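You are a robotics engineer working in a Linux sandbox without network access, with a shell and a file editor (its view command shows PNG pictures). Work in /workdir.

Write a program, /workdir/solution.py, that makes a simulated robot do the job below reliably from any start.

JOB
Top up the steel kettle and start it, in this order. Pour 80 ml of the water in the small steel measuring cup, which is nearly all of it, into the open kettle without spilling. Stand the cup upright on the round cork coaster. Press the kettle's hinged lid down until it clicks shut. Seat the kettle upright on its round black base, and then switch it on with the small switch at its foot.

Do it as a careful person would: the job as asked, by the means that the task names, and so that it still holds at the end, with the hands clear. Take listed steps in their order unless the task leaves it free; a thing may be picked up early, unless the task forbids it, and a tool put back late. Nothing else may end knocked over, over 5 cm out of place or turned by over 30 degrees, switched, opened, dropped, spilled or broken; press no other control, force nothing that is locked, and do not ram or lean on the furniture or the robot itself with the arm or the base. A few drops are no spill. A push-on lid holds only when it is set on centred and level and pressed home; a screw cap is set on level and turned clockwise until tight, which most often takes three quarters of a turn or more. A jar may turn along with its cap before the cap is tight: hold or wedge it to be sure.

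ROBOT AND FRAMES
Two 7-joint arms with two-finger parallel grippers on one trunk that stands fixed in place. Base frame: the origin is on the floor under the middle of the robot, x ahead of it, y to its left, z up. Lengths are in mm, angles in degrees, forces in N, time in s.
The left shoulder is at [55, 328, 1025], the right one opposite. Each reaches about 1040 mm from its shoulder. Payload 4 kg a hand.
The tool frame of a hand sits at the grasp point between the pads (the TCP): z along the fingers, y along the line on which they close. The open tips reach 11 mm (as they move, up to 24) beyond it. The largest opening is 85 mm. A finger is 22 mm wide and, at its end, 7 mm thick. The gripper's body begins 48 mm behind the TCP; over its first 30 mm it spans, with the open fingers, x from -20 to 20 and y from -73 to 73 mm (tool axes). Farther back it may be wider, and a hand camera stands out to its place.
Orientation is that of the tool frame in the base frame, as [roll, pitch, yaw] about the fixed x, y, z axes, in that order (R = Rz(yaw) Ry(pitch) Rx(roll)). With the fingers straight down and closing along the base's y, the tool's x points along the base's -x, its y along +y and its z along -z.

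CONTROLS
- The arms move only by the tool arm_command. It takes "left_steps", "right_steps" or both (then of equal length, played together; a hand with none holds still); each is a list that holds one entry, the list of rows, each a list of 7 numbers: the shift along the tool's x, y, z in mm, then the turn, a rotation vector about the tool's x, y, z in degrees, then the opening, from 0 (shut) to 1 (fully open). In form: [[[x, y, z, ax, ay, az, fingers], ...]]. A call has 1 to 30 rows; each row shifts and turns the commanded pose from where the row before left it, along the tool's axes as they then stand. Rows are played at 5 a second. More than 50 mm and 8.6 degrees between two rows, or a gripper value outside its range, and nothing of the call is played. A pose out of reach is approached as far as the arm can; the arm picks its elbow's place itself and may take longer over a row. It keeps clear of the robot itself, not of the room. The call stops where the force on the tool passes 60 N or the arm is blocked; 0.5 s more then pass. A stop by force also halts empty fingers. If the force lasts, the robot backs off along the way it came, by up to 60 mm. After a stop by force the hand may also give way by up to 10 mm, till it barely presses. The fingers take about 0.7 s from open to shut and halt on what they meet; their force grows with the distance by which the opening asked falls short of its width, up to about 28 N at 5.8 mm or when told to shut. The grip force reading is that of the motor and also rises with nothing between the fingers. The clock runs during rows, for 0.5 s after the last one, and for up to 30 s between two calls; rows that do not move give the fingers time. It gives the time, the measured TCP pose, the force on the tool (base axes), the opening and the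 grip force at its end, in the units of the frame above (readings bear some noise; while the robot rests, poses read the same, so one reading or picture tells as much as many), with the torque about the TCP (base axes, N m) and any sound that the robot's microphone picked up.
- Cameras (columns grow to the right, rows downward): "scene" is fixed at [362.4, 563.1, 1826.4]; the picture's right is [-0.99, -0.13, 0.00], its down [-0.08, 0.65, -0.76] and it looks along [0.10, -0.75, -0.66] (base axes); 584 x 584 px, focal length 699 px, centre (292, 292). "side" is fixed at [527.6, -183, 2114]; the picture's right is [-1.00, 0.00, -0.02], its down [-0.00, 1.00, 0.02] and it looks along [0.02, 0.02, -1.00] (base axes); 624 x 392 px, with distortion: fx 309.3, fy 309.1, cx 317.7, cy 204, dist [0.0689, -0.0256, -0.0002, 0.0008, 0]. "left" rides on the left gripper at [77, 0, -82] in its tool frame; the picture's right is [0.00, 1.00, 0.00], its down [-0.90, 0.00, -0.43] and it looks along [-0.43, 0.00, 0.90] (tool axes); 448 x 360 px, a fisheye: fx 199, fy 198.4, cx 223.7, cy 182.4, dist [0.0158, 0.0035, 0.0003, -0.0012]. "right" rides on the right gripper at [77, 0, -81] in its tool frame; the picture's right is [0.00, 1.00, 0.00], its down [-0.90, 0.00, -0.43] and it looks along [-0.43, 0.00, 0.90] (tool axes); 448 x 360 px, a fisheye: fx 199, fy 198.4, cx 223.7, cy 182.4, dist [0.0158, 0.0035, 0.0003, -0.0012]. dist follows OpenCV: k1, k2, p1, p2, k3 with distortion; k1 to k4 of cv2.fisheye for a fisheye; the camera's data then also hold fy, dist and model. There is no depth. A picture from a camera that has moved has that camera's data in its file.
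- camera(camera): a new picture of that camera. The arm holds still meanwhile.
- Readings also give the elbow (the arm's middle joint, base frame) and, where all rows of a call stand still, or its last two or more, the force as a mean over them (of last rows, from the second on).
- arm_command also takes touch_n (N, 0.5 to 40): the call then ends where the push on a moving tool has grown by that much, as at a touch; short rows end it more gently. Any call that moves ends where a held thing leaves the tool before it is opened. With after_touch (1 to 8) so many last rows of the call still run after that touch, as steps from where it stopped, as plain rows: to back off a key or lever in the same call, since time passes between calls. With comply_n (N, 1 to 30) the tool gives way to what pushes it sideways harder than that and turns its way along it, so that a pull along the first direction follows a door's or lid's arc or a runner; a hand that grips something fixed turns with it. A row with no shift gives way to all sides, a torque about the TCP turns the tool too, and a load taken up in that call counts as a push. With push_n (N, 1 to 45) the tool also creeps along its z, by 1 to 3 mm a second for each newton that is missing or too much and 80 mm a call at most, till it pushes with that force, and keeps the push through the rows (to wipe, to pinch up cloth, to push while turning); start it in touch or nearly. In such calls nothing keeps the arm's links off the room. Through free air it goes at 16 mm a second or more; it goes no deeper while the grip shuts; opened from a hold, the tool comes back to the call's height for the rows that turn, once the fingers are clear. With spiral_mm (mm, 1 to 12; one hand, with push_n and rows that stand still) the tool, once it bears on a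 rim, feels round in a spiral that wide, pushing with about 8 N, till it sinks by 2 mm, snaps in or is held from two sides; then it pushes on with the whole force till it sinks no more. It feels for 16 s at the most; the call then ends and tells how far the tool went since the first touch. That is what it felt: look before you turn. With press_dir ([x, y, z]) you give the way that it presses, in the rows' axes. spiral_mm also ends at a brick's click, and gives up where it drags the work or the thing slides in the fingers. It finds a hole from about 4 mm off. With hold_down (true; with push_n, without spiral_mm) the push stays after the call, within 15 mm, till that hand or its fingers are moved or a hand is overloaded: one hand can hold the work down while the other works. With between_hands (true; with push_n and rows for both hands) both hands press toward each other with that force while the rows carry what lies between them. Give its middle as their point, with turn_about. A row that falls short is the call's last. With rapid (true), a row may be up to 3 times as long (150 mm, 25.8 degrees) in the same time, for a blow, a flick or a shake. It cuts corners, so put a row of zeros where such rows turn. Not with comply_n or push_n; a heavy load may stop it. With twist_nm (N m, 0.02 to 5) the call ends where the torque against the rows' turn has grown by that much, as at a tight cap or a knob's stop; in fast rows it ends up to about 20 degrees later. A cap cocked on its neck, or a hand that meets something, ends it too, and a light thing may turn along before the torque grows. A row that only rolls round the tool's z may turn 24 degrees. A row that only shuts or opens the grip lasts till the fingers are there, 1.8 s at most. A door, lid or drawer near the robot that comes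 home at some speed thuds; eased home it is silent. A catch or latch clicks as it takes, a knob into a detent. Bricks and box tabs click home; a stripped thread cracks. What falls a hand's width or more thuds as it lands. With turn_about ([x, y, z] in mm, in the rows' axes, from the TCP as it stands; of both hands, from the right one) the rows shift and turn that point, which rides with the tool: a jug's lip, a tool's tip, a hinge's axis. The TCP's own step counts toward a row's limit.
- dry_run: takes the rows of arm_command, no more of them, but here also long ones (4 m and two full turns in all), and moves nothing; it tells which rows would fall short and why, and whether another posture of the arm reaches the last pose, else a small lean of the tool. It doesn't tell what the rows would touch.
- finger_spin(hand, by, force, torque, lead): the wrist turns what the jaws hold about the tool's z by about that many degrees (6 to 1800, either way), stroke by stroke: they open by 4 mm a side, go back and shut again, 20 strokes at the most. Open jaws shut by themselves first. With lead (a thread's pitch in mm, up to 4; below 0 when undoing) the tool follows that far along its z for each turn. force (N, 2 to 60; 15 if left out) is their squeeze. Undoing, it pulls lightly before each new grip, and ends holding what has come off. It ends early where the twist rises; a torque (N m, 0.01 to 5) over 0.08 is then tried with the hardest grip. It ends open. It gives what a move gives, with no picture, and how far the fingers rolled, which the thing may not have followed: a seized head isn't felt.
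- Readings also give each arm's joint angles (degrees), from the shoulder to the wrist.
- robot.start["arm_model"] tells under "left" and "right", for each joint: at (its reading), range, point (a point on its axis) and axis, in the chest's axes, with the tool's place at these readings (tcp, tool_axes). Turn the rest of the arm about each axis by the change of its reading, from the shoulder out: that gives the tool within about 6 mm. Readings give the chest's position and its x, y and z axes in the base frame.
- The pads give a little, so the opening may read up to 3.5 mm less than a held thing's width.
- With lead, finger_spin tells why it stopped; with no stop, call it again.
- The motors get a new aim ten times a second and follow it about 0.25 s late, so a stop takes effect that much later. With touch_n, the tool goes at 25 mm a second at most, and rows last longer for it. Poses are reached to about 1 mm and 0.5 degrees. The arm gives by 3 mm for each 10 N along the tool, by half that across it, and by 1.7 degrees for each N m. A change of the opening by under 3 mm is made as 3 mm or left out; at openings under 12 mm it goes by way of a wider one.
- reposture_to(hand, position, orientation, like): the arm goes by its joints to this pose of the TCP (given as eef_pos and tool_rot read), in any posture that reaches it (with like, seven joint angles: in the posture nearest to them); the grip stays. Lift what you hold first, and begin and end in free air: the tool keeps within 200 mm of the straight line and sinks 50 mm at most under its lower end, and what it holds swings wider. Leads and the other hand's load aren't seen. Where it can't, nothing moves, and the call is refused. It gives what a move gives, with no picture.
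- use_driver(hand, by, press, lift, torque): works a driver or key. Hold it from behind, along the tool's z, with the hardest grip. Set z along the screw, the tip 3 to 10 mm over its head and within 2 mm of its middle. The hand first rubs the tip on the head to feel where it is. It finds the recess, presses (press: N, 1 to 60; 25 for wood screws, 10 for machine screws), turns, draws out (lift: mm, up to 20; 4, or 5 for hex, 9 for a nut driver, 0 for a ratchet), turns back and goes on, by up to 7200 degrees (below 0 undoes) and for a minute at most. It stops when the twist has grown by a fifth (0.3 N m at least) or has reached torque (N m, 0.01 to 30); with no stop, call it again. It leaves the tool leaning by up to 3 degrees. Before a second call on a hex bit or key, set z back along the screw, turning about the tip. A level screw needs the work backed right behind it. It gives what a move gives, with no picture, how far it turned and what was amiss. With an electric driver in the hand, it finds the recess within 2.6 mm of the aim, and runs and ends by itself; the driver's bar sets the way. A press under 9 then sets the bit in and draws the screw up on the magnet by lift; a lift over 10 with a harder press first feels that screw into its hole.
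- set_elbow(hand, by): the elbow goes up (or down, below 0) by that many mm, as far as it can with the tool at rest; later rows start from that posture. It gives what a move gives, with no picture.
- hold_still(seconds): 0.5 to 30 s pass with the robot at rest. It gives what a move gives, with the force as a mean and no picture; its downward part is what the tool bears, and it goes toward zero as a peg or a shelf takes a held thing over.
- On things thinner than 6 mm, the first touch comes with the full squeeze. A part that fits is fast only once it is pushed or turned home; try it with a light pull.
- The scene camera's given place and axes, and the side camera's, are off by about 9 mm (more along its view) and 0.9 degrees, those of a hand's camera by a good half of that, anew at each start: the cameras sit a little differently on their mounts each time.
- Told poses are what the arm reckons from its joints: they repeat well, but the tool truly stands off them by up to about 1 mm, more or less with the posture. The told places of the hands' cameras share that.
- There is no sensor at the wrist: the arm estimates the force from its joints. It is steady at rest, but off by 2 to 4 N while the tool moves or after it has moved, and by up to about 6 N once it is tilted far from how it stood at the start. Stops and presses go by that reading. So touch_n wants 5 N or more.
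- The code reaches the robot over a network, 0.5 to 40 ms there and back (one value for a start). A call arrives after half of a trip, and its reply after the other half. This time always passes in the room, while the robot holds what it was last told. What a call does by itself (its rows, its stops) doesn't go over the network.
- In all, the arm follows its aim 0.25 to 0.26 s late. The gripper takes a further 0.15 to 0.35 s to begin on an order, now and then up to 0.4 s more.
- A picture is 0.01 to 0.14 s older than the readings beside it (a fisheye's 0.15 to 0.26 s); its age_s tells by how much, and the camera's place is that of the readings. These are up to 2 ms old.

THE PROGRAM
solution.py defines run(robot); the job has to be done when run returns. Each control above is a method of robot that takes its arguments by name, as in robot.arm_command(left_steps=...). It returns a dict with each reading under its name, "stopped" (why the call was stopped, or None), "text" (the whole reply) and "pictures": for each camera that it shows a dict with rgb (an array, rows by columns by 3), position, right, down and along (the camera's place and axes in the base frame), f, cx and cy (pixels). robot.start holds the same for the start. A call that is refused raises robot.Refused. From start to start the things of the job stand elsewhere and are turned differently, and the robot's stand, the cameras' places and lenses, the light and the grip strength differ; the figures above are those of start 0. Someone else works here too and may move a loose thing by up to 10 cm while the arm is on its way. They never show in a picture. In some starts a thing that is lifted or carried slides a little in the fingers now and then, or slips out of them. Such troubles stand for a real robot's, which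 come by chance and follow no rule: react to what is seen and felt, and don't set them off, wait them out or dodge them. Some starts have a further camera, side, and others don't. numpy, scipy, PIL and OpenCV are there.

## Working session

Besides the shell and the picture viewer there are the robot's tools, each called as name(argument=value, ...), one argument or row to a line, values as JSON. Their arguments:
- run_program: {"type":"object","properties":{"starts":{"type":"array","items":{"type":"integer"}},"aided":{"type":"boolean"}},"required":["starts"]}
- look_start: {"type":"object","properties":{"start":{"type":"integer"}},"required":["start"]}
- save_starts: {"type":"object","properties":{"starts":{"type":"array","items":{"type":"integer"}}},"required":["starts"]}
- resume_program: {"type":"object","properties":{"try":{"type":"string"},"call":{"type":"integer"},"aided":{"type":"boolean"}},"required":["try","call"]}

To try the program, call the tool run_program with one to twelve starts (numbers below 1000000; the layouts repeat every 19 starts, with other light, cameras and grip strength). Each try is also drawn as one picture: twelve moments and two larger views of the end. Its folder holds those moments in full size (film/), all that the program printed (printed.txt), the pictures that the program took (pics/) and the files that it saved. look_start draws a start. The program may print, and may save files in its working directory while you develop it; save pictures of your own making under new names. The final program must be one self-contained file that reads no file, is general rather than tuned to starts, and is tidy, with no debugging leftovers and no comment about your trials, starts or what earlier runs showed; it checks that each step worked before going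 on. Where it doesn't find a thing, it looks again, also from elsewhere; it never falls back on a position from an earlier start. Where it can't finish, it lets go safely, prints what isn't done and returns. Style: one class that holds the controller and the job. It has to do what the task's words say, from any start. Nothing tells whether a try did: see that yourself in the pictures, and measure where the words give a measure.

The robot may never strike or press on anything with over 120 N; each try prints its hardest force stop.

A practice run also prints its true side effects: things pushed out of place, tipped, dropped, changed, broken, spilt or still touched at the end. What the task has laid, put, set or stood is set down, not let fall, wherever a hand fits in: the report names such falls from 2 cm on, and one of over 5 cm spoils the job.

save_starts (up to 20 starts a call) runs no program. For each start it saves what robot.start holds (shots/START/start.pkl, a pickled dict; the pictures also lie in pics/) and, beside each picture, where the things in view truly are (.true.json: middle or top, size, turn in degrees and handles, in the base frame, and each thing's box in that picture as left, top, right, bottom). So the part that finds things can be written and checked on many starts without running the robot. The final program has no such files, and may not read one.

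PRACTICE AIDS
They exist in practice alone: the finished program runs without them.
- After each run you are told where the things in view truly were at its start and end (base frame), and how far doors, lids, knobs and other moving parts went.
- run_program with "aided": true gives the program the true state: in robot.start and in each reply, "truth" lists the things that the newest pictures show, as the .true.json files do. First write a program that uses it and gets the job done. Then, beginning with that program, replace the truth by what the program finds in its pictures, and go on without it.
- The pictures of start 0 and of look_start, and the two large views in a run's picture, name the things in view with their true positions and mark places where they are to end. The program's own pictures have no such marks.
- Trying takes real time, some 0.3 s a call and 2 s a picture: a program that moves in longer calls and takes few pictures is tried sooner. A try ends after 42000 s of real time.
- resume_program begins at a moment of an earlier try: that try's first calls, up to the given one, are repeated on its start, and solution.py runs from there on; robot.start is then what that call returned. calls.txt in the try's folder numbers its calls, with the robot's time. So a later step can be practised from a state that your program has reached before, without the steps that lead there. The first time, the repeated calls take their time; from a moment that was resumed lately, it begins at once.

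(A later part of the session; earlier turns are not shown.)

View /workdir/dev/a.jpg

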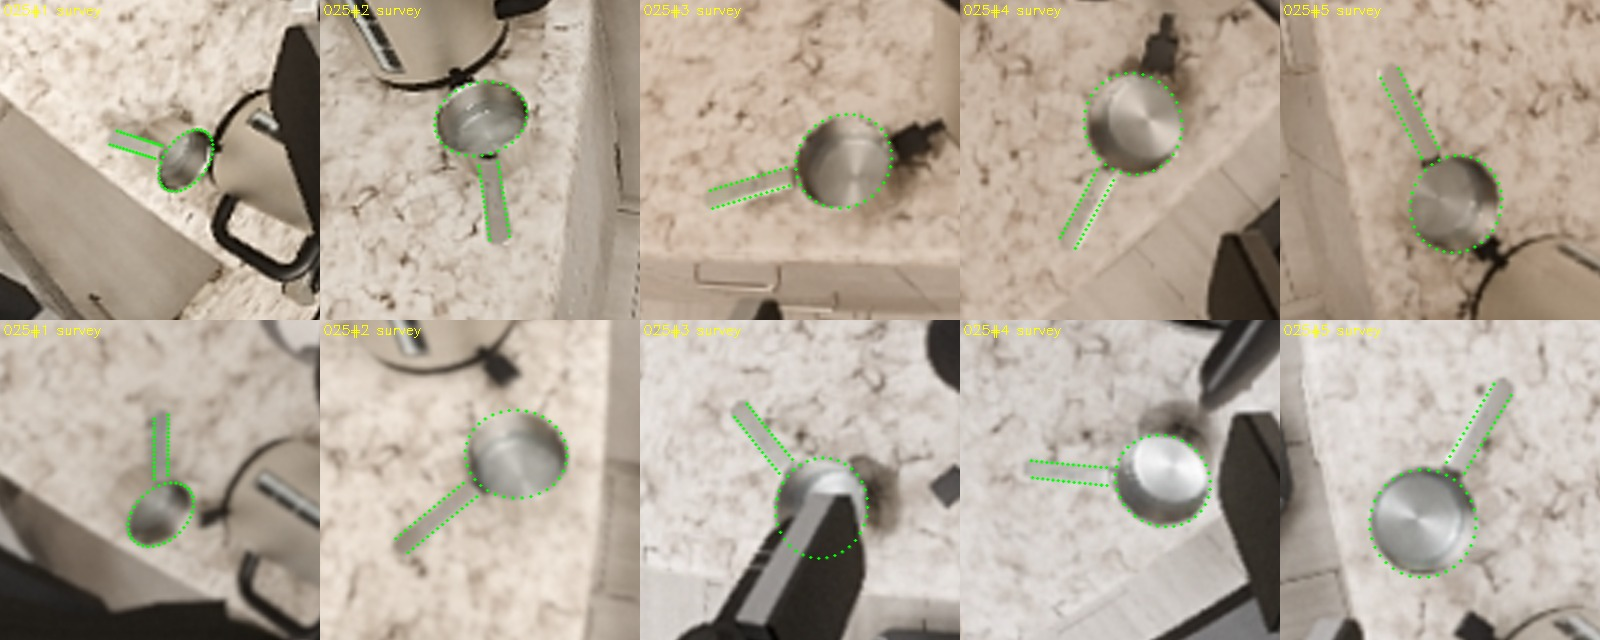

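```bash
cd /workdir/dev; ls; ls q; cat mq.sh; cat q/1_head.py q/2_motion.py
```

```text
a.jpg
a.png
b.jpg
cache_009_start1.pkl
cache_023_start19.pkl
cache_023_start2.pkl
cache_023_start24.pkl
cache_023_start32.pkl
cam.py
data.py
e1.py
e10.py
e11.py
e12.py
e2.py
e3.py
e4.py
e5.py
e6.py
e7.py
e8.py
e9.py
final.py
fitnull.py
kin.py
lib0.py
m0.jpg
m12.jpg
m18.jpg
m6.jpg
mk.sh
mont.py
mq.sh
nd.py
o1.py
o10.py
o11.py
o12.py
o2.py
o3.py
o4.py
o5.py
o6.py
o7.py
o8.py
o9.py
off.py
offk.py
offplan.py
offplan2.py
p
q
sh.py
shapes.py
summ.py
sv.py
t1.py
t2.py
tab.py
tl.py
x1.py
1_head.py
2_motion.py
3_plan.py
4_sight.py
5_things.py
6_job.py
z_dev.py
#!/bin/bash
cd /workdir/dev; cat q/[1-6]_*.py > final.py; cat final.py q/z_dev.py $1 > ../solution.py; python -m py_compile ../solution.py; wc -l final.py
"""Top up the kettle from the measuring cup, shut it, seat it on its base and switch it on.

Lengths are in mm and angles in degrees. A place is six numbers: a point, the azimuth of a thing's
handle, a tilt and the heading of that tilt. A pose is a 4 x 4 transform.
"""
from contextlib import suppress
from itertools import combinations

import cv2
import numpy as np
from numpy.linalg import inv, norm
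from scipy.interpolate import CubicSpline
from scipy.optimize import least_squares
from scipy.spatial.transform import Rotation

UP = np.array([0.0, 0.0, 1.0])
DOWN = np.diag([1.0, -1.0, -1.0, 1.0])  # turns an upright frame into a hand that points down


def heading(degrees):
    angle = np.radians(degrees)
    return np.stack([np.cos(angle), np.sin(angle), np.zeros_like(angle)], -1)


def wrap(degrees):
    return (degrees + 180.0) % 360.0 - 180.0


def place(point, azimuth=0.0, tilt=0.0, toward=0.0):
    point = np.asarray(point, float)
    parts = np.broadcast_arrays(point[..., 0], point[..., 1], point[..., 2], azimuth, tilt, toward)
    return np.stack(parts, -1)


def upright(pose):
    """The place of a pose, without its tilt."""
    return place(pose[:3, 3], np.degrees(np.arctan2(pose[1, 0], pose[0, 0])) % 360)


def matrix(places):
    """The poses of any array of places."""
    flat = places.reshape(-1, 6)
    angles = np.column_stack([flat[:, 5], flat[:, 4], flat[:, 3] - flat[:, 5]])
    result = np.tile(np.eye(4), (len(flat), 1, 1))
    result[:, :3, :3] = Rotation.from_euler("ZYZ", angles, degrees=True).as_matrix()
    result[:, :3, 3] = flat[:, :3]
    return result.reshape(places.shape[:-1] + (4, 4))


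def frame(*args):
    return matrix(place(*args))


def displaced(changes):
    """The poses that are shifted by three numbers and turned by a rotation vector of three more."""
    result = frame(changes[..., :3])
    result[..., :3, :3] = Rotation.from_rotvec(changes[..., 3:], degrees=True).as_matrix()
    return result


def displacement(pose):
    return np.r_[pose[:3, 3], Rotation.from_matrix(pose[:3, :3]).as_rotvec(degrees=True)]


def beyond(change, noise):
    """A measured change, with as much of it left out as may be mere noise."""
    return change ** 3 / (change ** 2 + np.square(noise))


def apply(pose, points):
    return points @ np.swapaxes(pose[..., :3, :3], -1, -2) + pose[..., None, :3, 3]


def project(view, points):
    """The pixels at which a fisheye view shows points."""
    pose = view["pose"].astype(np.float32)
    x, y, z = np.moveaxis((np.float32(points) - pose[:3, 3]) @ pose[:3, :3], -1, 0)
    off = np.hypot(x, y) + 1e-6
    angle = np.minimum(np.arctan2(off, z), 1.6)
    scale = angle / off * np.polyval(np.float32([*view["dist"][::-1], 1]), angle * angle)
    return np.stack([view["cx"] + view["f"] * scale * x, view["cy"] + view["fy"] * scale * y], -1)


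def sample(image, pixels):
    """An image's values at any array of pixels; zero outside it."""
    flat = np.float32(pixels).reshape(-1, 2)
    rows = np.pad(flat, ((0, -len(flat) % 1024), (0, 0))).reshape(-1, 1024, 2)
    values = cv2.remap(image, rows, None, cv2.INTER_LINEAR).reshape(-1, *image.shape[2:])
    return values[:len(flat)].reshape(pixels.shape[:-1] + image.shape[2:])


def stroke(points, outward, thick=0.0, side=0, dark=True):
    """Samples of an outline, a row each: point, tangent, outward way, half thickness, side, darkness.

    With side 1 a sample shows only from outside, with -1 only from inside. A dark outline is
    darker within than without; any other may be either."""
    columns = [points, np.gradient(points, axis=0), outward, np.reshape(thick, (-1, 1)), [side], [dark]]
    return np.float32(np.hstack([np.broadcast_to(c, (len(points), np.shape(c)[-1])) for c in columns]))


def ring(radius, height, arc=(0, 360), **look):
    outward = heading(np.arange(arc[0] + 5, arc[1], 10))
    return stroke(radius * outward + height * UP, outward, **look)


def rod(corners):
    """Both flanks of a dark rod that runs through corners given as x, z and half its thickness."""
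    reach = np.r_[0, np.cumsum(norm(np.diff(corners, axis=0), axis=1))]
    x, z, thick = CubicSpline(reach, corners)(np.arange(0, reach[-1], 7)).T
    points = np.column_stack([x, 0 * x, z])
    return np.vstack([stroke(points[::way], 0 * UP, thick[::way]) for way in (1, -1)])


def strip(start, end, half, height, **look):
    """Both edges of a level strip along x."""
    along = np.outer(np.arange(start, end, 5), heading(0)) + height * UP
    return np.vstack([stroke(along + half * heading(a), heading(a), **look) for a in (90, -90)])


def moved(pose, outline):
    turned = outline[:, :9].reshape(-1, 3, 3) @ pose[:3, :3].T + np.outer([1, 0, 0], pose[:3, 3])
    return np.float32(np.hstack([turned.reshape(-1, 9), outline[:, 9:]]))


class KettleJob:
    """The left hand pours and puts the cup away; the right one shuts, seats and starts the kettle."""

    COUNTER = 914.0
    ATTEMPTS = 12
    REST = np.array([0.0, -33.0, 0.0, 97.0, 0.0, 72.0, 0.0])
    SURVEY = np.array([REST, [8, -10, 0, 74, 0, 82, -60], [33, -12, 0, 76, 0, 85, 50]])
    TIP = frame(24 * UP) @ DOWN  # the tool's pose when its shut fingertips are at a place

    # Balls (x, y, z, radius) that cover the hand behind its fingers, in the tool frame.
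    HAND = np.array([[0, 40, -62, 24], [0, -40, -62, 24], [0, 0, -105, 44], [0, 0, -160, 45],
                     [0, 0, -230, 47], [80, 0, -92, 26], [48, 0, -125, 26], [52, 0, -180, 34],
                     [52, 0, -235, 34], [-42, 0, -130, 28]], float)

    # A thing's x runs along its handle. The cup's origin is amid its rim, any other under its foot.
    CUP_POINTS = np.array([27 * heading(a) + z * UP for a in range(0, 360, 45) for z in (-12, -40)]
                          + [[95, 0, -2], [115, 0, -2]])
    KETTLE_POINTS = np.array([r * heading(a) + z * UP for a in range(0, 360, 30) for r, z in ((66, 12), (52, 184))]
                             + [113 * heading(-60) + 24 * UP, [127, 0, 70], [122, 0, 155]])
    CUP_RIM = ring(39.7, 0, dark=False)
    LID = ring(56, 197, (-140, 140), thick=3.3)
    RAISED_LID = moved(frame((60, 0, 197), 0, 84.5) @ frame((-60, 0, -197)), LID)
    MOUTH = np.vstack([ring(55.3, 195, (30, 150)), ring(55.3, 195, (210, 330))])
    FITTINGS = np.vstack([rod([(68, 177.5, 12), (92, 177.7, 11.5), (111.5, 172, 11.3), (122, 152, 11.2),
                               (124, 114, 10.7), (126.4, 78, 10.3), (121, 55.5, 10), (106, 45.5, 10),
                               (82, 39, 10.5)]), moved(frame(0 * UP, -60), strip(100, 125, 13, 22))])
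    # For each thing: the round part of its outline, and the other parts.
    OUTLINES = {"cup": [CUP_RIM, strip(48, 120, 8, -2, dark=False)],
                "open kettle": [MOUTH, RAISED_LID, FITTINGS],
                "kettle": [LID, FITTINGS],
                "base": [np.vstack([ring(90, 20, side=-1), ring(89, 0, side=1)])],
                "coaster": [ring(48, 2)],
                "blender": [ring(57, 165, dark=False)]}
    LEAST_MATCH = {"cup": 0.17, "kettle": 0.21, "base": 0.22, "coaster": 0.22, "blender": 0.16}

    def __init__(self, robot):
        self.robot = robot
        self.reading = robot.start
        self.random = np.random.default_rng(0)
        self.opening = {"left": 85.0, "right": 85.0}
        self.aim, self.mount, self.correction = {}, {}, {}
        for self.hand in self.opening:
            self.aim[self.hand] = self.pose()
            self.mount[self.hand] = inv(self.pose()) @ self.viewpoint(robot.start["pictures"][self.hand])
            self.correction[self.hand] = np.eye(4)
        self.where, self.solids = {}, {}
        self.grip = None  # the tool's pose within the thing that it takes
        self.trail = []  # the tool's poses since it took that thing
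        self.lid_open, self.fill = True, None
        self.clicks = self.surveys = self.done = 0

    # ---------------------------------------------------------------- controls

    def call(self, control, **arguments):
        self.reading = {**self.reading, **getattr(self.robot, control)(**arguments)}
        self.clicks += self.reading["text"].partition("heard")[2].count("click")
        return self.reading

    def read(self, name):
        return np.array(self.reading[f"{self.hand}_{name}"], float)

    def pose(self):
        result = frame(self.read("eef_pos"))
        result[:3, :3] = Rotation.from_euler("xyz", self.read("tool_rot"), degrees=True).as_matrix()
        return result

    def play(self, poses, speed=150.0, turning=35.0, **feel):
        """Moves the tool through poses at mm/s and deg/s; tells whether it went without a stop."""
        now, rows = self.aim[self.hand], []
        for goal in np.reshape(poses, (-1, 4, 4)):
            shift, turn = np.split(displacement(inv(now) @ goal), 2)
            count = int(5 * max(norm(shift) / speed, norm(turn) / turning)) + 1
            for _ in range(count):
                rows.append([*(shift / count), *(turn / count), self.opening[self.hand] / 85])
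                shift = Rotation.from_rotvec(-turn / count, degrees=True).apply(shift)
            now = goal
            if self.trail:
                self.trail.append(goal)
        for part in np.array_split(np.array(rows), (len(rows) + 29) // 30):
            if self.call("arm_command", **{self.hand + "_steps": [part.tolist()]}, **feel)["stopped"]:
                self.aim[self.hand] = self.pose()
                return False
        self.aim[self.hand] = now
        return True

    def move(self, poses, speed=150.0, turning=35.0, **feel):
        """Moves the tool through poses, to the last of which it has to get."""
        if not self.play(poses, speed, turning, **feel):
            raise RuntimeError(self.reading["stopped"])
        if norm(self.read("eef_pos") - self.aim[self.hand][:3, 3]) > 15:
            self.aim[self.hand] = self.pose()
            raise RuntimeError("the arm fell short of its goal")

    def shift(self, offset, speed=100.0):
        self.move(frame(offset) @ self.aim[self.hand], speed)

    def lower(self, depth, force):
        """Goes slowly down until the tool, or what it holds, bears on something with that force."""
        self.play(frame(-depth * UP) @ self.aim[self.hand], 9, touch_n=force)

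    def follow(self, places, speed=120.0, turning=30.0, **feel):
        """Moves the thing that the tool holds, or is about to take, through places."""
        poses = matrix(self.between(places, speed / 5, turning / 5)) @ self.grip
        self.move(poses, min(speed * 2, 240), min(turning * 2, 42), **feel)

    def fingers(self, opening):
        self.opening[self.hand] = opening
        if not any(self.play(self.aim[self.hand]) for _ in range(3)):
            raise RuntimeError("the fingers were stopped")

    def holding(self):
        return self.read("grip_width") > max(self.opening[self.hand] + 1.5, 10) and self.read("finger_force") > 6

    def take(self, opening):
        self.fingers(opening)
        self.trail = [self.aim[self.hand]]
        if not self.holding():
            raise RuntimeError("the fingers missed the handle")

    def release(self):
        self.trail = []
        self.fingers(45 if self.opening[self.hand] < 40 else 80)

    def let_go(self):
        """Carries what the hand holds back along its way, sets it down there and draws the hand back."""
        trail, self.trail = np.array(self.trail), []
        if len(trail) and self.holding():
            nearest = np.abs((trail - self.pose())[:, :3] * [100, 100, 100, 1]).sum((1, 2)).argmin()
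            self.play([self.aim[self.hand], *trail[nearest:0:-1]], 80, 20)
            self.lower(self.read("eef_pos")[2] - trail[0, 2, 3] + 2, 10)
        if len(trail):
            self.release()
        if self.read("eef_pos")[2] < self.COUNTER + 260:
            self.move(self.aim[self.hand] @ frame(-55 * UP), 60)
            self.shift(60 * UP)

    def reposture(self, posture):
        goal = self.forward(posture)[0]
        angles = Rotation.from_matrix(goal[:3, :3]).as_euler("xyz", degrees=True)
        self.call("reposture_to", hand=self.hand, position=goal[:3, 3].tolist(),
                  orientation=angles.tolist(), like=posture.tolist())
        self.aim[self.hand] = self.pose()
        if self.reading["stopped"]:
            raise RuntimeError(self.reading["stopped"])

    def swing(self, posture):
        """Goes straight through joint space, in stages short enough to leave the way no choice."""
        start = self.read("joint angles")
        for stage in np.linspace(start, posture, int(np.abs(posture - start).max() / 60) + 2)[1:]:
            self.reposture(stage)

    def travel(self, posture):
        """Takes the empty hand to a posture: directly, by way of rest, or after drawing back first."""
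        for _ in range(3):
            here = self.read("joint angles")
            ways = np.linspace([here, here, self.REST], [posture, self.REST, posture], 40, axis=1)
            direct, out, back = self.strain(ways)
            ends = self.strain(np.array([[here], [posture]])).max()
            if min(direct, out) < ends + 0.4:
                break
            self.play(frame(25 * UP) @ self.pose() @ frame(-50 * UP))
        if direct > ends + 0.15 and direct > max(out, back):
            self.swing(self.REST)
        self.swing(posture)

    def rest(self):
        if np.abs(self.read("joint angles") - self.REST).max() > 5:
            self.travel(self.REST)

    def use(self, hand):
        """Makes this the working hand, and puts the other one to rest."""
        if hand != self.hand:
            self.rest()
        self.hand = hand
        side = -330 if hand == "left" else 330
        self.block("resting hand", (-240, side - 80, 1240), (350, side + 80, 1600))
        self.block("resting arm", (-240, side - 60, 0), (130, side + 60, 1600))
```

```bash
cd /workdir/dev; cat q/3_plan.py q/4_sight.py
```

```text
    # ---------------------------------------------------------------- planning

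    def forward(self, postures):
        """The tool's pose and each joint's point and axis, for any array of postures."""
        model, chest = self.robot.start["arm_model"][self.hand], np.array(self.robot.start["chest position"])
        angles = np.radians(postures - model["at"])[..., None, None]
        turn, offset = np.eye(3), np.zeros(postures.shape[:-1] + (3,))
        points, axes = [], []
        for i, (pivot, axis) in enumerate(zip(model["point"] + chest, np.array(model["axis"]))):
            points.append(turn @ pivot + offset)
            axes.append(turn @ axis + 0 * offset)
            cross, angle = np.cross(np.eye(3), axis / norm(axis)), angles[..., i, :, :]
            turn = turn @ (np.eye(3) + np.sin(angle) * cross + (1 - np.cos(angle)) * (cross @ cross))
            offset = points[-1] - turn @ pivot
        pose = np.tile(np.eye(4), postures.shape[:-1] + (1, 1))
        pose[..., :3, :3] = turn @ np.transpose(model["tool_axes"])
        pose[..., :3, 3] = turn @ (model["tcp"] + chest) + offset
        return pose, np.stack(points, -2), np.stack(axes, -2)

    def track(self, postures, goals, rounds):
        """Draws postures to goal poses with the least joint motion, as the arm itself does."""
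        for _ in range(rounds):
            pose, points, axes = self.forward(postures)
            twist = Rotation.from_matrix(goals[:, :3, :3] @ pose[:, :3, :3].swapaxes(1, 2)).as_rotvec()
            error = np.hstack([(goals[:, :3, 3] - pose[:, :3, 3]) / 1000, twist])
            lever = np.concatenate([np.cross(axes, (pose[:, None, :3, 3] - points) / 1000), axes], 2)
            step = lever @ np.linalg.solve(lever.swapaxes(1, 2) @ lever + 2e-5 * np.eye(6), error[..., None])
            step = np.degrees(step[..., 0])
            postures = postures + step / np.maximum(1, np.abs(step).max(1, keepdims=True) / 35)
        return postures

    def block(self, name, low, high, within=np.eye(4), round_=False):
        """Enters a box, or the upright cylinder inside it, as something to keep clear of."""
        low, high = np.array(low, float), np.array(high, float)
        self.solids[name] = (inv(within @ frame((low + high) / 2)), (high - low) / 2, round_)

    def gaps(self, postures, touched=(), load=None, without=()):
        """The least gap to each solid along each row of postures.

        The fingers and the load (centres of balls in the tool frame) may meet the solids touched."""
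        pose, points, _ = self.forward(postures)
        arm = [points[..., a, :] * (1 - s) + points[..., b, :] * s
               for a, b, s in ((1, 3, 0.6), (1, 3, 1.0), (3, 5, 0.35), (3, 5, 0.7), (3, 5, 1.0))]
        spread = self.opening[self.hand] / 2
        balls = np.vstack([self.HAND, [[0, side * (spread + out), z, size] for side in (-1, 1)
                                       for out, z, size in ((0, 12, 12), (8, -12, 14), (12, -36, 17))]])
        parts = [np.stack(arm, -2), apply(pose, balls[:, :3])]
        radii = np.r_[[50.0] * len(arm), balls[:, 3]]
        if load is not None:
            parts.append(apply(pose, load[:, None]))
            radii = np.r_[radii, [12.0] * load.shape[1]]
        centres = np.concatenate(parts, -2).astype(np.float32)
        result = {}
        for name, (inverse, half, round_) in self.solids.items():
            if name.startswith(without):
                continue
            count = len(arm) + len(self.HAND) if name in touched else len(radii)
            inverse, half = inverse.astype(np.float32), half.astype(np.float32)
            x, y, z = np.abs(inverse[:3, :3] @ centres[..., :count, :].reshape(-1, 3).T + inverse[:3, 3:])
            out = [np.hypot(x, y) - half[0], z - half[2]] if round_ else [x - half[0], y - half[1], z - half[2]]
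            gap = np.sqrt(sum(np.maximum(part, 0) ** 2 for part in out)) + np.minimum(np.max(out, 0), 0)
            result[name] = (gap.reshape(len(postures), -1, count) - radii[:count]).min((1, 2))
        return result

    def strain(self, postures, touched=(), load=None, without=()):
        """A cost for each row of postures that grows steeply as it meets a solid or a joint's limit."""
        low, high = np.transpose(self.robot.start["arm_model"][self.hand]["range"])
        spare = np.minimum(postures - low, high - postures).min(1)
        spare[:, 3] = np.minimum(spare[:, 3], postures[..., 3].min(1) - 12)
        gaps = self.gaps(postures, touched, load, without)
        slack = np.column_stack([spare / 5] + [gap / 12 for gap in gaps.values()])
        return np.where(slack > 0, np.exp(-np.abs(slack)), 1 - 3 * slack).sum(1)

    @staticmethod
    def between(places, stride=45.0, turn=15.0):
        """Fills in a list of places, or of arrays of them, at even strides."""
        places = np.broadcast_arrays(*places)
        result = [places[0]]
        for start, end in zip(places, places[1:]):
            change = np.abs(end - start)
            count = max(norm(change[..., :3], axis=-1).max() / stride, change[..., 3:5].max() / turn)
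            result.extend(np.linspace(start, end, int(count) + 2)[1:])
        return np.stack(result, -2)

    def plan(self, route, ranges, touched=(), load=None, without=(), from_here=False):
        """Searches the ranges of a route's free choices, and the posture to begin it in.

        route(*choices) gives places, the tool's pose within them and a cost of its own;
        load holds points within those places. Returns the choices and the first posture."""
        low, high = np.array(ranges, float).T
        choices = self.random.uniform(low, high, (800, len(low)))
        seeds = self.random.uniform([-80, -3, -80, 97, -90, -38, -175], [80, 37, 80, 97, 90, 122, 175], (800, 7))
        for spread in (0.15, 0.08, 0.04, 0.0):
            places, grip, cost = route(*choices.T)
            grip = np.broadcast_to(grip, (len(choices), 4, 4))
            poses = matrix(self.between(places) + np.zeros((len(choices), 1, 1))) @ grip[:, None]
            if from_here:
                postures = [self.track(np.tile(self.read("joint angles"), (len(choices), 1)), poses[:, 0], 2)]
            else:
                postures = [wrap(self.track(seeds, poses[:, 0], 14))]
                cost = cost + self.strain(np.linspace(self.REST, postures[0], 24, axis=1))
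            for goals in poses.swapaxes(0, 1)[1:]:
                postures.append(self.track(postures[-1], goals, 2))
            postures = np.stack(postures, 1)
            carried = None if load is None else apply(inv(grip), load)
            miss = np.abs(self.forward(postures)[0] - poses)[..., :3, :] * [60, 60, 60, 1]
            travel = np.abs(np.diff(postures, axis=1)).sum((1, 2)) + np.abs(postures[:, 0] - self.REST).sum(1)
            cost = cost + self.strain(postures, touched, carried, without) + miss.max((1, 2, 3)) / 10 + travel / 3000
            parents = np.repeat(np.argsort(cost)[:20], 12)
            noise = self.random.normal(0, spread, (len(parents), len(low) + 7))
            noise[::12] = 0
            choices = np.clip(choices[parents] + noise[:, 7:] * (high - low), low, high)
            seeds = postures[parents, 0] + noise[:, :7] * 150
        if cost.min() > 4:
            raise RuntimeError("no clear way was found")
        return choices[0], seeds[0]


    # ---------------------------------------------------------------- cameras

    @staticmethod
    def viewpoint(picture):
        result = np.eye(4)
        result[:3] = np.column_stack([picture[key] for key in ("right", "down", "along", "position")])
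        return result

    def look(self, hand=None):
        hand = hand or self.hand
        return self.view(self.call("camera", camera=hand)["pictures"][hand], hand)

    def view(self, picture, hand):
        """A picture with its camera's true pose and the pixels that neither lens rim nor fingers hide."""
        view = dict(picture, hand=hand, told=self.viewpoint(picture), edges={})
        view["pose"] = view["told"] @ self.correction[hand]
        rows, columns = np.indices(picture["rgb"].shape[:2])
        free = np.uint8(np.hypot(columns - view["cx"], rows - view["cy"]) < 1.08 * view["f"])
        wide = self.reading[hand + "_grip_width"] / 2
        tip = 12 + 13 * np.sqrt(max(0.0, 1 - (wide / 44) ** 2))
        within = dict(view, pose=self.mount[hand] @ self.correction[hand])
        for side in (-1, 1):
            for box in (((-12, wide - 1, tip - 40), (12, wide + 9, tip + 1)),
                        ((-15, wide + 1, tip - 62), (15, wide + 30, tip - 36)),
                        ((-21, 0, -60), (21, 58, -42 + (tip - 12) / 2))):
                corners = np.stack(np.meshgrid(*np.linspace(*box, 3).T), -1).reshape(-1, 3) * [1, side, 1]
                cv2.fillConvexPoly(free, cv2.convexHull(np.int32(project(within, corners))), 0)
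        view["free"] = cv2.erode(free, np.ones((5, 5)), borderValue=0)
        return view

    def calibrate(self, views):
        """Finds how the camera really sits on its mount: the counter's grain must agree in all views."""
        grid = np.stack(np.meshgrid(np.arange(280, 1000, 2.0), np.arange(-800, 800, 2.0), self.COUNTER), -1)[:, :, 0]
        plans, pairs = [], []
        for view in views:
            pixels = project(view, grid)
            grey = sample(cv2.cvtColor(view["rgb"], cv2.COLOR_RGB2GRAY).astype(np.float32), pixels)
            grain = cv2.GaussianBlur(grey, None, 1) - cv2.GaussianBlur(grey, None, 5)
            grain /= np.sqrt(cv2.GaussianBlur(grain ** 2, None, 8) + 4)
            plans.append((view, np.uint8(np.clip(128 + 45 * grain, 0, 255)),
                          cv2.erode(sample(view["free"], pixels), np.ones((19, 19)))))
        for (one, first, free), (other, second, also) in combinations(plans, 2):
            spots = cv2.goodFeaturesToTrack(first, 700, 0.03, 7, mask=free & also)
            if spots is None:
                continue
            found, kept, misfit = cv2.calcOpticalFlowPyrLK(first, second, spots, None, winSize=(19, 19), maxLevel=2)
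            good = ((kept > 0) & (misfit < 18))[:, 0] & (np.abs(found - spots).max((1, 2)) < 16)
            pairs.append([(view["told"], apply(inv(view["pose"]), sample(grid, where[good])[:, 0]))
                          for view, where in ((one, spots), (other, found)) if good.any()])

        def on_counter(pose, rays):
            rays = rays @ pose[:3, :3].T
            return pose[:2, 3] + rays[:, :2] * (self.COUNTER - pose[2, 3]) / rays[:, 2:]

        def mismatch(change):
            turned = displaced(change)
            ends = [[on_counter(told @ turned, rays) for told, rays in pair] for pair in pairs if pair]
            return np.concatenate([(one - other).ravel() for one, other in ends] + [change * [0.2, 0.2, 0.2, 2, 2, 2]])

        change = np.zeros(6)
        for scale in (5.0, 1.0):
            change = least_squares(mismatch, change, loss="cauchy", f_scale=scale).x
        self.correction[views[0]["hand"]] = displaced(change)
        for view in views:
            view["pose"] = view["told"] @ displaced(change)

    # ---------------------------------------------------------------- outlines

    def edges(self, view, blur, tint):
        """The way of a view's edges at each pixel: with their sign, without it, and whether it is free."""
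        if (blur, tint) not in view["edges"]:
            red, green, blue = cv2.split(view["rgb"].astype(np.float32))
            shade = 400 * (blue - red) / (red + green + blue + 60) if tint else (red + green + blue) / 3
            dy, dx = np.gradient(cv2.GaussianBlur(shade, None, 0.5 + blur / 4))
            slope = (dx + 1j * dy) / (np.hypot(dx, dy) + 9) * view["free"]
            field = np.dstack([slope.real, slope.imag, (slope ** 2).real, (slope ** 2).imag, view["free"]])
            view["edges"][blur, tint] = cv2.GaussianBlur(field.astype(np.float32), None, blur)
        return view["edges"][blur, tint]

    def trace(self, view, outline, poses):
        """Where an outline lies in a view for each pose, its normals there, and what of it shows."""
        points, tangents, outward, (thick, side, _) = outline[:, :3], outline[:, 3:6], outline[:, 6:9], outline[:, 9:].T
        eyes = inv(poses) @ view["pose"]
        rays = points - np.float32(eyes[:, None, :3, 3])
        flank = np.cross(tangents, rays)
        flank *= (np.copysign(1, np.einsum("nmk,mk->nm", flank, outward) + 1e-6)
                  / np.sqrt(np.einsum("nmk,nmk->nm", flank, flank)))[..., None]
        rays += thick[:, None] * flank
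        turn, camera = np.float32(eyes[:, :3, :3]), dict(view, pose=np.eye(4))
        pixels = project(camera, rays @ turn)
        normals = (project(camera, (rays + flank) @ turn) - pixels) @ np.complex64([1, 1j])
        return pixels, normals / (np.abs(normals) + 1e-6), side * np.einsum("nmk,mk->nm", rays, outward) <= 0

    def match(self, views, outline, poses, blur=0.7, tint=False):
        """For each pose, how well the views' edges follow an outline (about 0.5 at best), and how much shows."""
        total, seen = 0, 0
        for view in views:
            pixels, normals, shows = self.trace(view, outline, poses)
            field = sample(self.edges(view, blur, tint), pixels)
            normals = np.where(outline[:, 11], normals, normals ** 2)
            field[..., :2] = np.where(outline[:, 11:], field[..., :2], field[..., 2:4])
            total += (shows * (field[..., 0] * normals.real + field[..., 1] * normals.imag)).sum(1)
            seen += (shows * field[..., 4]).sum(1)
        return np.array([total, seen]) / (len(outline) * len(views))

    def fit(self, views, outline, guess, spread, tint=False):
        """The best pose near a guess, and its match. spread holds mm along and degrees about its axes."""
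        best = np.zeros((1, 6))
        for blur in (3, 3, 3, 1.5, 1.5, 1.5, 1.5, 0.7, 0.7, 0.7, 0.7):
            steps = self.random.normal(0, 1, (400, 6)) * np.exp(-self.random.uniform(0, 5 - blur, (400, 6)))
            tries = np.resize(best, steps.shape)
            tries += steps + (tries - self.random.permutation(tries)) * self.random.uniform(-1, 1, (400, 1))
            tries[:len(best)] = best
            poses = guess @ displaced(tries * spread)
            scores, seen = self.match(views, outline, poses, blur, tint)
            order = np.argsort(0.002 * (tries ** 2).sum(1) - scores)
            best = tries[order[:20]]
        return poses[order[0]], (scores / (0.3 + 0.7 * seen))[order[0]]
```

```bash
cd /workdir/dev; cat q/5_things.py
```

```text
    # ---------------------------------------------------------------- finding things

    def parts(self, name):
        return self.OUTLINES["open kettle" if name == "kettle" and self.lid_open else name]

    def search(self, views, name, middle, reach):
        """Looks for a thing within reach of a place, first by its round part or as it was turned there."""
        outline, tint = np.vstack(self.parts(name)), name == "coaster"
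        grid = np.stack(np.meshgrid(*[np.arange(-reach, reach, 2 + reach / 90)] * 2, 0), -1)[:, :, 0] + middle[:3]
        spots, poses = [], frame(grid.reshape(-1, 3), middle[3])
        for part in [self.parts(name)[0][::2]] + [outline[::3]] * (reach < 200):
            scores = self.match(views, part, poses, 3, tint)[0].reshape(grid.shape[:2])
            peaks = scores >= cv2.dilate(scores, np.ones((5, 5)))
            spots.extend(grid[peaks][np.argsort(-scores[peaks])[:20]])
        poses = frame(np.array(spots)[:, None], np.arange(0, 360, 4.0))
        scores = self.match(views, outline, poses.reshape(-1, 4, 4), 3, tint)[0].reshape(len(poses), -1)
        guesses = [matrix(middle)] + [poses[i, scores[i].argmax()] for i in np.argsort(-scores.max(1))[:4]]
        fits = [self.fit(views, outline, guess, (6, 6, 0, 0, 0, 5), tint) for guess in guesses]
        scores = self.match(views, outline, np.array([pose for pose, _ in fits]), 0.7, tint)[0]
        return fits[np.argmax(scores + 0.02 * np.eye(len(fits))[0])]

    def note(self, name, spot):
        """Notes where a thing is, and keeps the arms clear of it."""
        self.where[name], within = spot, matrix(spot)
        if name == "cup":
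            self.block("cup", (-39, -39, -52), (39, 39, 0), within, True)
            self.block("cup handle", (39, -9, -4), (126, 9, 0), within)
        elif name == "kettle":
            self.block("kettle foot", (-78, -78, 0), (78, 78, 90), within, True)
            self.block("kettle", (-69, -69, 0), (69, 69, 196), within, True)
            self.block("kettle handle", (60, -12, 25), (139, 12, 192), within)
            hinge = within @ frame((62, 0, 199), 0, 82 * self.lid_open)
            self.block("kettle lid", (-118, -60, -8), (2, 60, 20), hinge, True)
        elif name == "blender":
            (x, y, top), far = spot[:3], 2000.0
            self.block("counter", (x - 404, -far, 0), (far, far, top))
            self.block("left appliances", (x - 109, y - 109, 0), (far, far, top + 170))
            self.block("right appliances", (x - 64, -far, 0), (far, y - 326, top + 200))
            self.block("far left", (x - 344, y + 600, 0), (far, far, top + 90))
            self.block("corner", (-far, -far, 0), (far, y - 516, top + 375))
            self.block("wall cabinets", (x - 164, -far, top + 630), (far, far, 3000))
            self.block("mast", (-200, -110, 0), (110, 110, 3000))

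    def spot(self, views, name):
        """Looks for a thing near its last place in each of the views; gives how far it moved, if seen."""
        before = self.where[name]
        pose, score = max((self.search([view], name, before, 130) for view in views), key=lambda found: found[1])
        if score < self.LEAST_MATCH[name]:
            return None
        self.note(name, upright(pose))
        return norm(pose[:2, 3] - before[:2])

    def survey(self):
        """Looks over the counter from three sides with each hand, and from new sides each time."""
        views = []
        for hand in ("left", "right"):
            self.use(hand)
            self.rest()
            for posture in self.SURVEY:
                other = self.random.uniform(-1, 1, 7) * [15, 0, 0, 0, 0, 0, 30] * bool(self.surveys)
                self.swing(posture + other)
                views.append(self.look())
            self.calibrate(views[-3:])
        self.surveys += 1
        for name in ("kettle", "cup", "coaster", "base", "blender"):
            height = self.where[name][2] if name in self.where else self.COUNTER + 52 * (name == "cup")
            middle, reach = place((600, -80, height)), 520
            if name == "blender":
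                middle, reach = self.where["base"] + place((-26, 201, 0)), 70
            pose, score = self.search(views, name, middle, reach)
            if score > 0.8 * self.LEAST_MATCH[name]:
                self.note(name, upright(pose))
            elif name not in self.where:
                raise RuntimeError(f"the {name} is not in sight")

    def locate(self, name):
        """Looks at a thing from close by. Follows it if it has been moved, and searches anew if it is gone."""
        for attempt in range(4):
            hand, here = self.hand, self.where[name]
            height, distance, tilt, toward = {"cup": (0, 170, (0, 15), (0, 360)),
                                              "base": (17, 330, (10, 25), (120, 240)),
                                              "kettle": (196, 270, (12, 30), here[3] + np.array([-50, 20]))}[name]
            grip = frame(distance * UP, 0, 16) @ frame(0 * UP, -90) @ DOWN @ inv(self.mount[hand])
            self.travel(self.plan(lambda *angles: ([place(here[:3] + height * UP, *angles)], grip, 0),
                                  [(-120, 120) if name == "cup" else (-70, 70), tilt, toward])[1])
            change = self.spot([self.look()], name)
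            if change is not None and change < 35:
                return self.where[name]
            if change is None and attempt:
                self.survey()
                self.use(hand)
        raise RuntimeError(f"the {name} is not in sight")

    def watch(self, name):
        """Looks for a thing with both hands' cameras as they stand; gives how far it has moved."""
        change = self.spot([self.look("left"), self.look("right")], name)
        if change is None:
            raise RuntimeError(f"the {name} is not where it was")
        return change

    def confirm(self, name):
        """Makes sure, with the hand close to a thing, that it is still there. Gives its place and the view."""
        view, before = self.look(), matrix(self.where[name])
        pose, score = self.fit([view], np.vstack(self.parts(name)), before, (5, 5, 0, 0, 0, 2.5))
        change = displacement(inv(before) @ pose)
        if score < self.LEAST_MATCH[name] or norm(change) > 15:
            self.spot([view], name)
            raise RuntimeError(f"the {name} has been moved")
        self.note(name, upright(before @ displaced(beyond(change, 7))))
        return self.where[name], view

    def held(self):
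        return upright(self.aim[self.hand] @ inv(self.grip))

    def check_grip(self, name):
        """Sees how the held thing now sits in the fingers, and allows for it from here on. Gives the view."""
        view, spread = self.look(), (5, 2, 4, 1, 6, 1.5) if name == "cup" else (3, 4, 4, 3, 3, 4)
        pivot = frame(self.grip[:3, 3])
        expected = self.pose() @ inv(self.grip) @ pivot
        pose, score = self.fit([view], moved(inv(pivot), np.vstack(self.parts(name))), expected, spread)
        if score < self.LEAST_MATCH[name] or not self.holding():
            raise RuntimeError(f"the {name} has slipped")
        slide = displaced(beyond(displacement(inv(expected) @ pose), (6, 6, 5, 4, 3, 4)))
        self.grip = pivot @ inv(slide) @ inv(pivot) @ self.grip
        return view

    def water(self, view, cup):
        """The millilitres in the upright cup, by the height at which its far wall turns blue."""
        pose, _ = self.fit([view], self.CUP_RIM, matrix(cup), (4, 4, 3, 0, 0, 0))
        depths = np.arange(6, 40, 0.25)[:, None, None]
        wall = heading(np.linspace(140, 220, 60)) * (38 - depths / 6.5) - depths * UP
        red, green, blue = sample(np.float32(view["rgb"]), project(view, apply(pose, wall))).T
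        tint = ((blue + green - 2 * red) / (red + green + blue + 1)).mean(0)
        rise = np.gradient(cv2.GaussianBlur(tint[:, None], None, 3)[:, 0])
        return 90 + 3.7 * (24.3 - depths.flat[rise.argmax()]) if rise.max() > 0.002 else 0.0

    def lid_is_up(self, views):
        kettle = matrix(self.where["kettle"])[None]
        return max(self.match([view], self.RAISED_LID, kettle, 1.5)[0, 0] for view in views) > 0.15

    def lamp_is_lit(self):
        """Tells whether there is a bright dot amid the switch's dark pad."""
        view, kettle = self.look(), self.where["kettle"]
        dots = np.stack(np.meshgrid(np.arange(98, 128), np.arange(-14, 15), 18), -1).reshape(-1, 1, 3)
        points = dots + np.vstack([0 * UP, 8 * heading(np.arange(0, 360, 30))])
        shade = sample(np.float32(view["rgb"][..., 2]), project(view, apply(frame(kettle[:3], kettle[3] - 60), points)))
        return (shade[:, 0] - shade[:, 1:].max(1)).max() > 70
```

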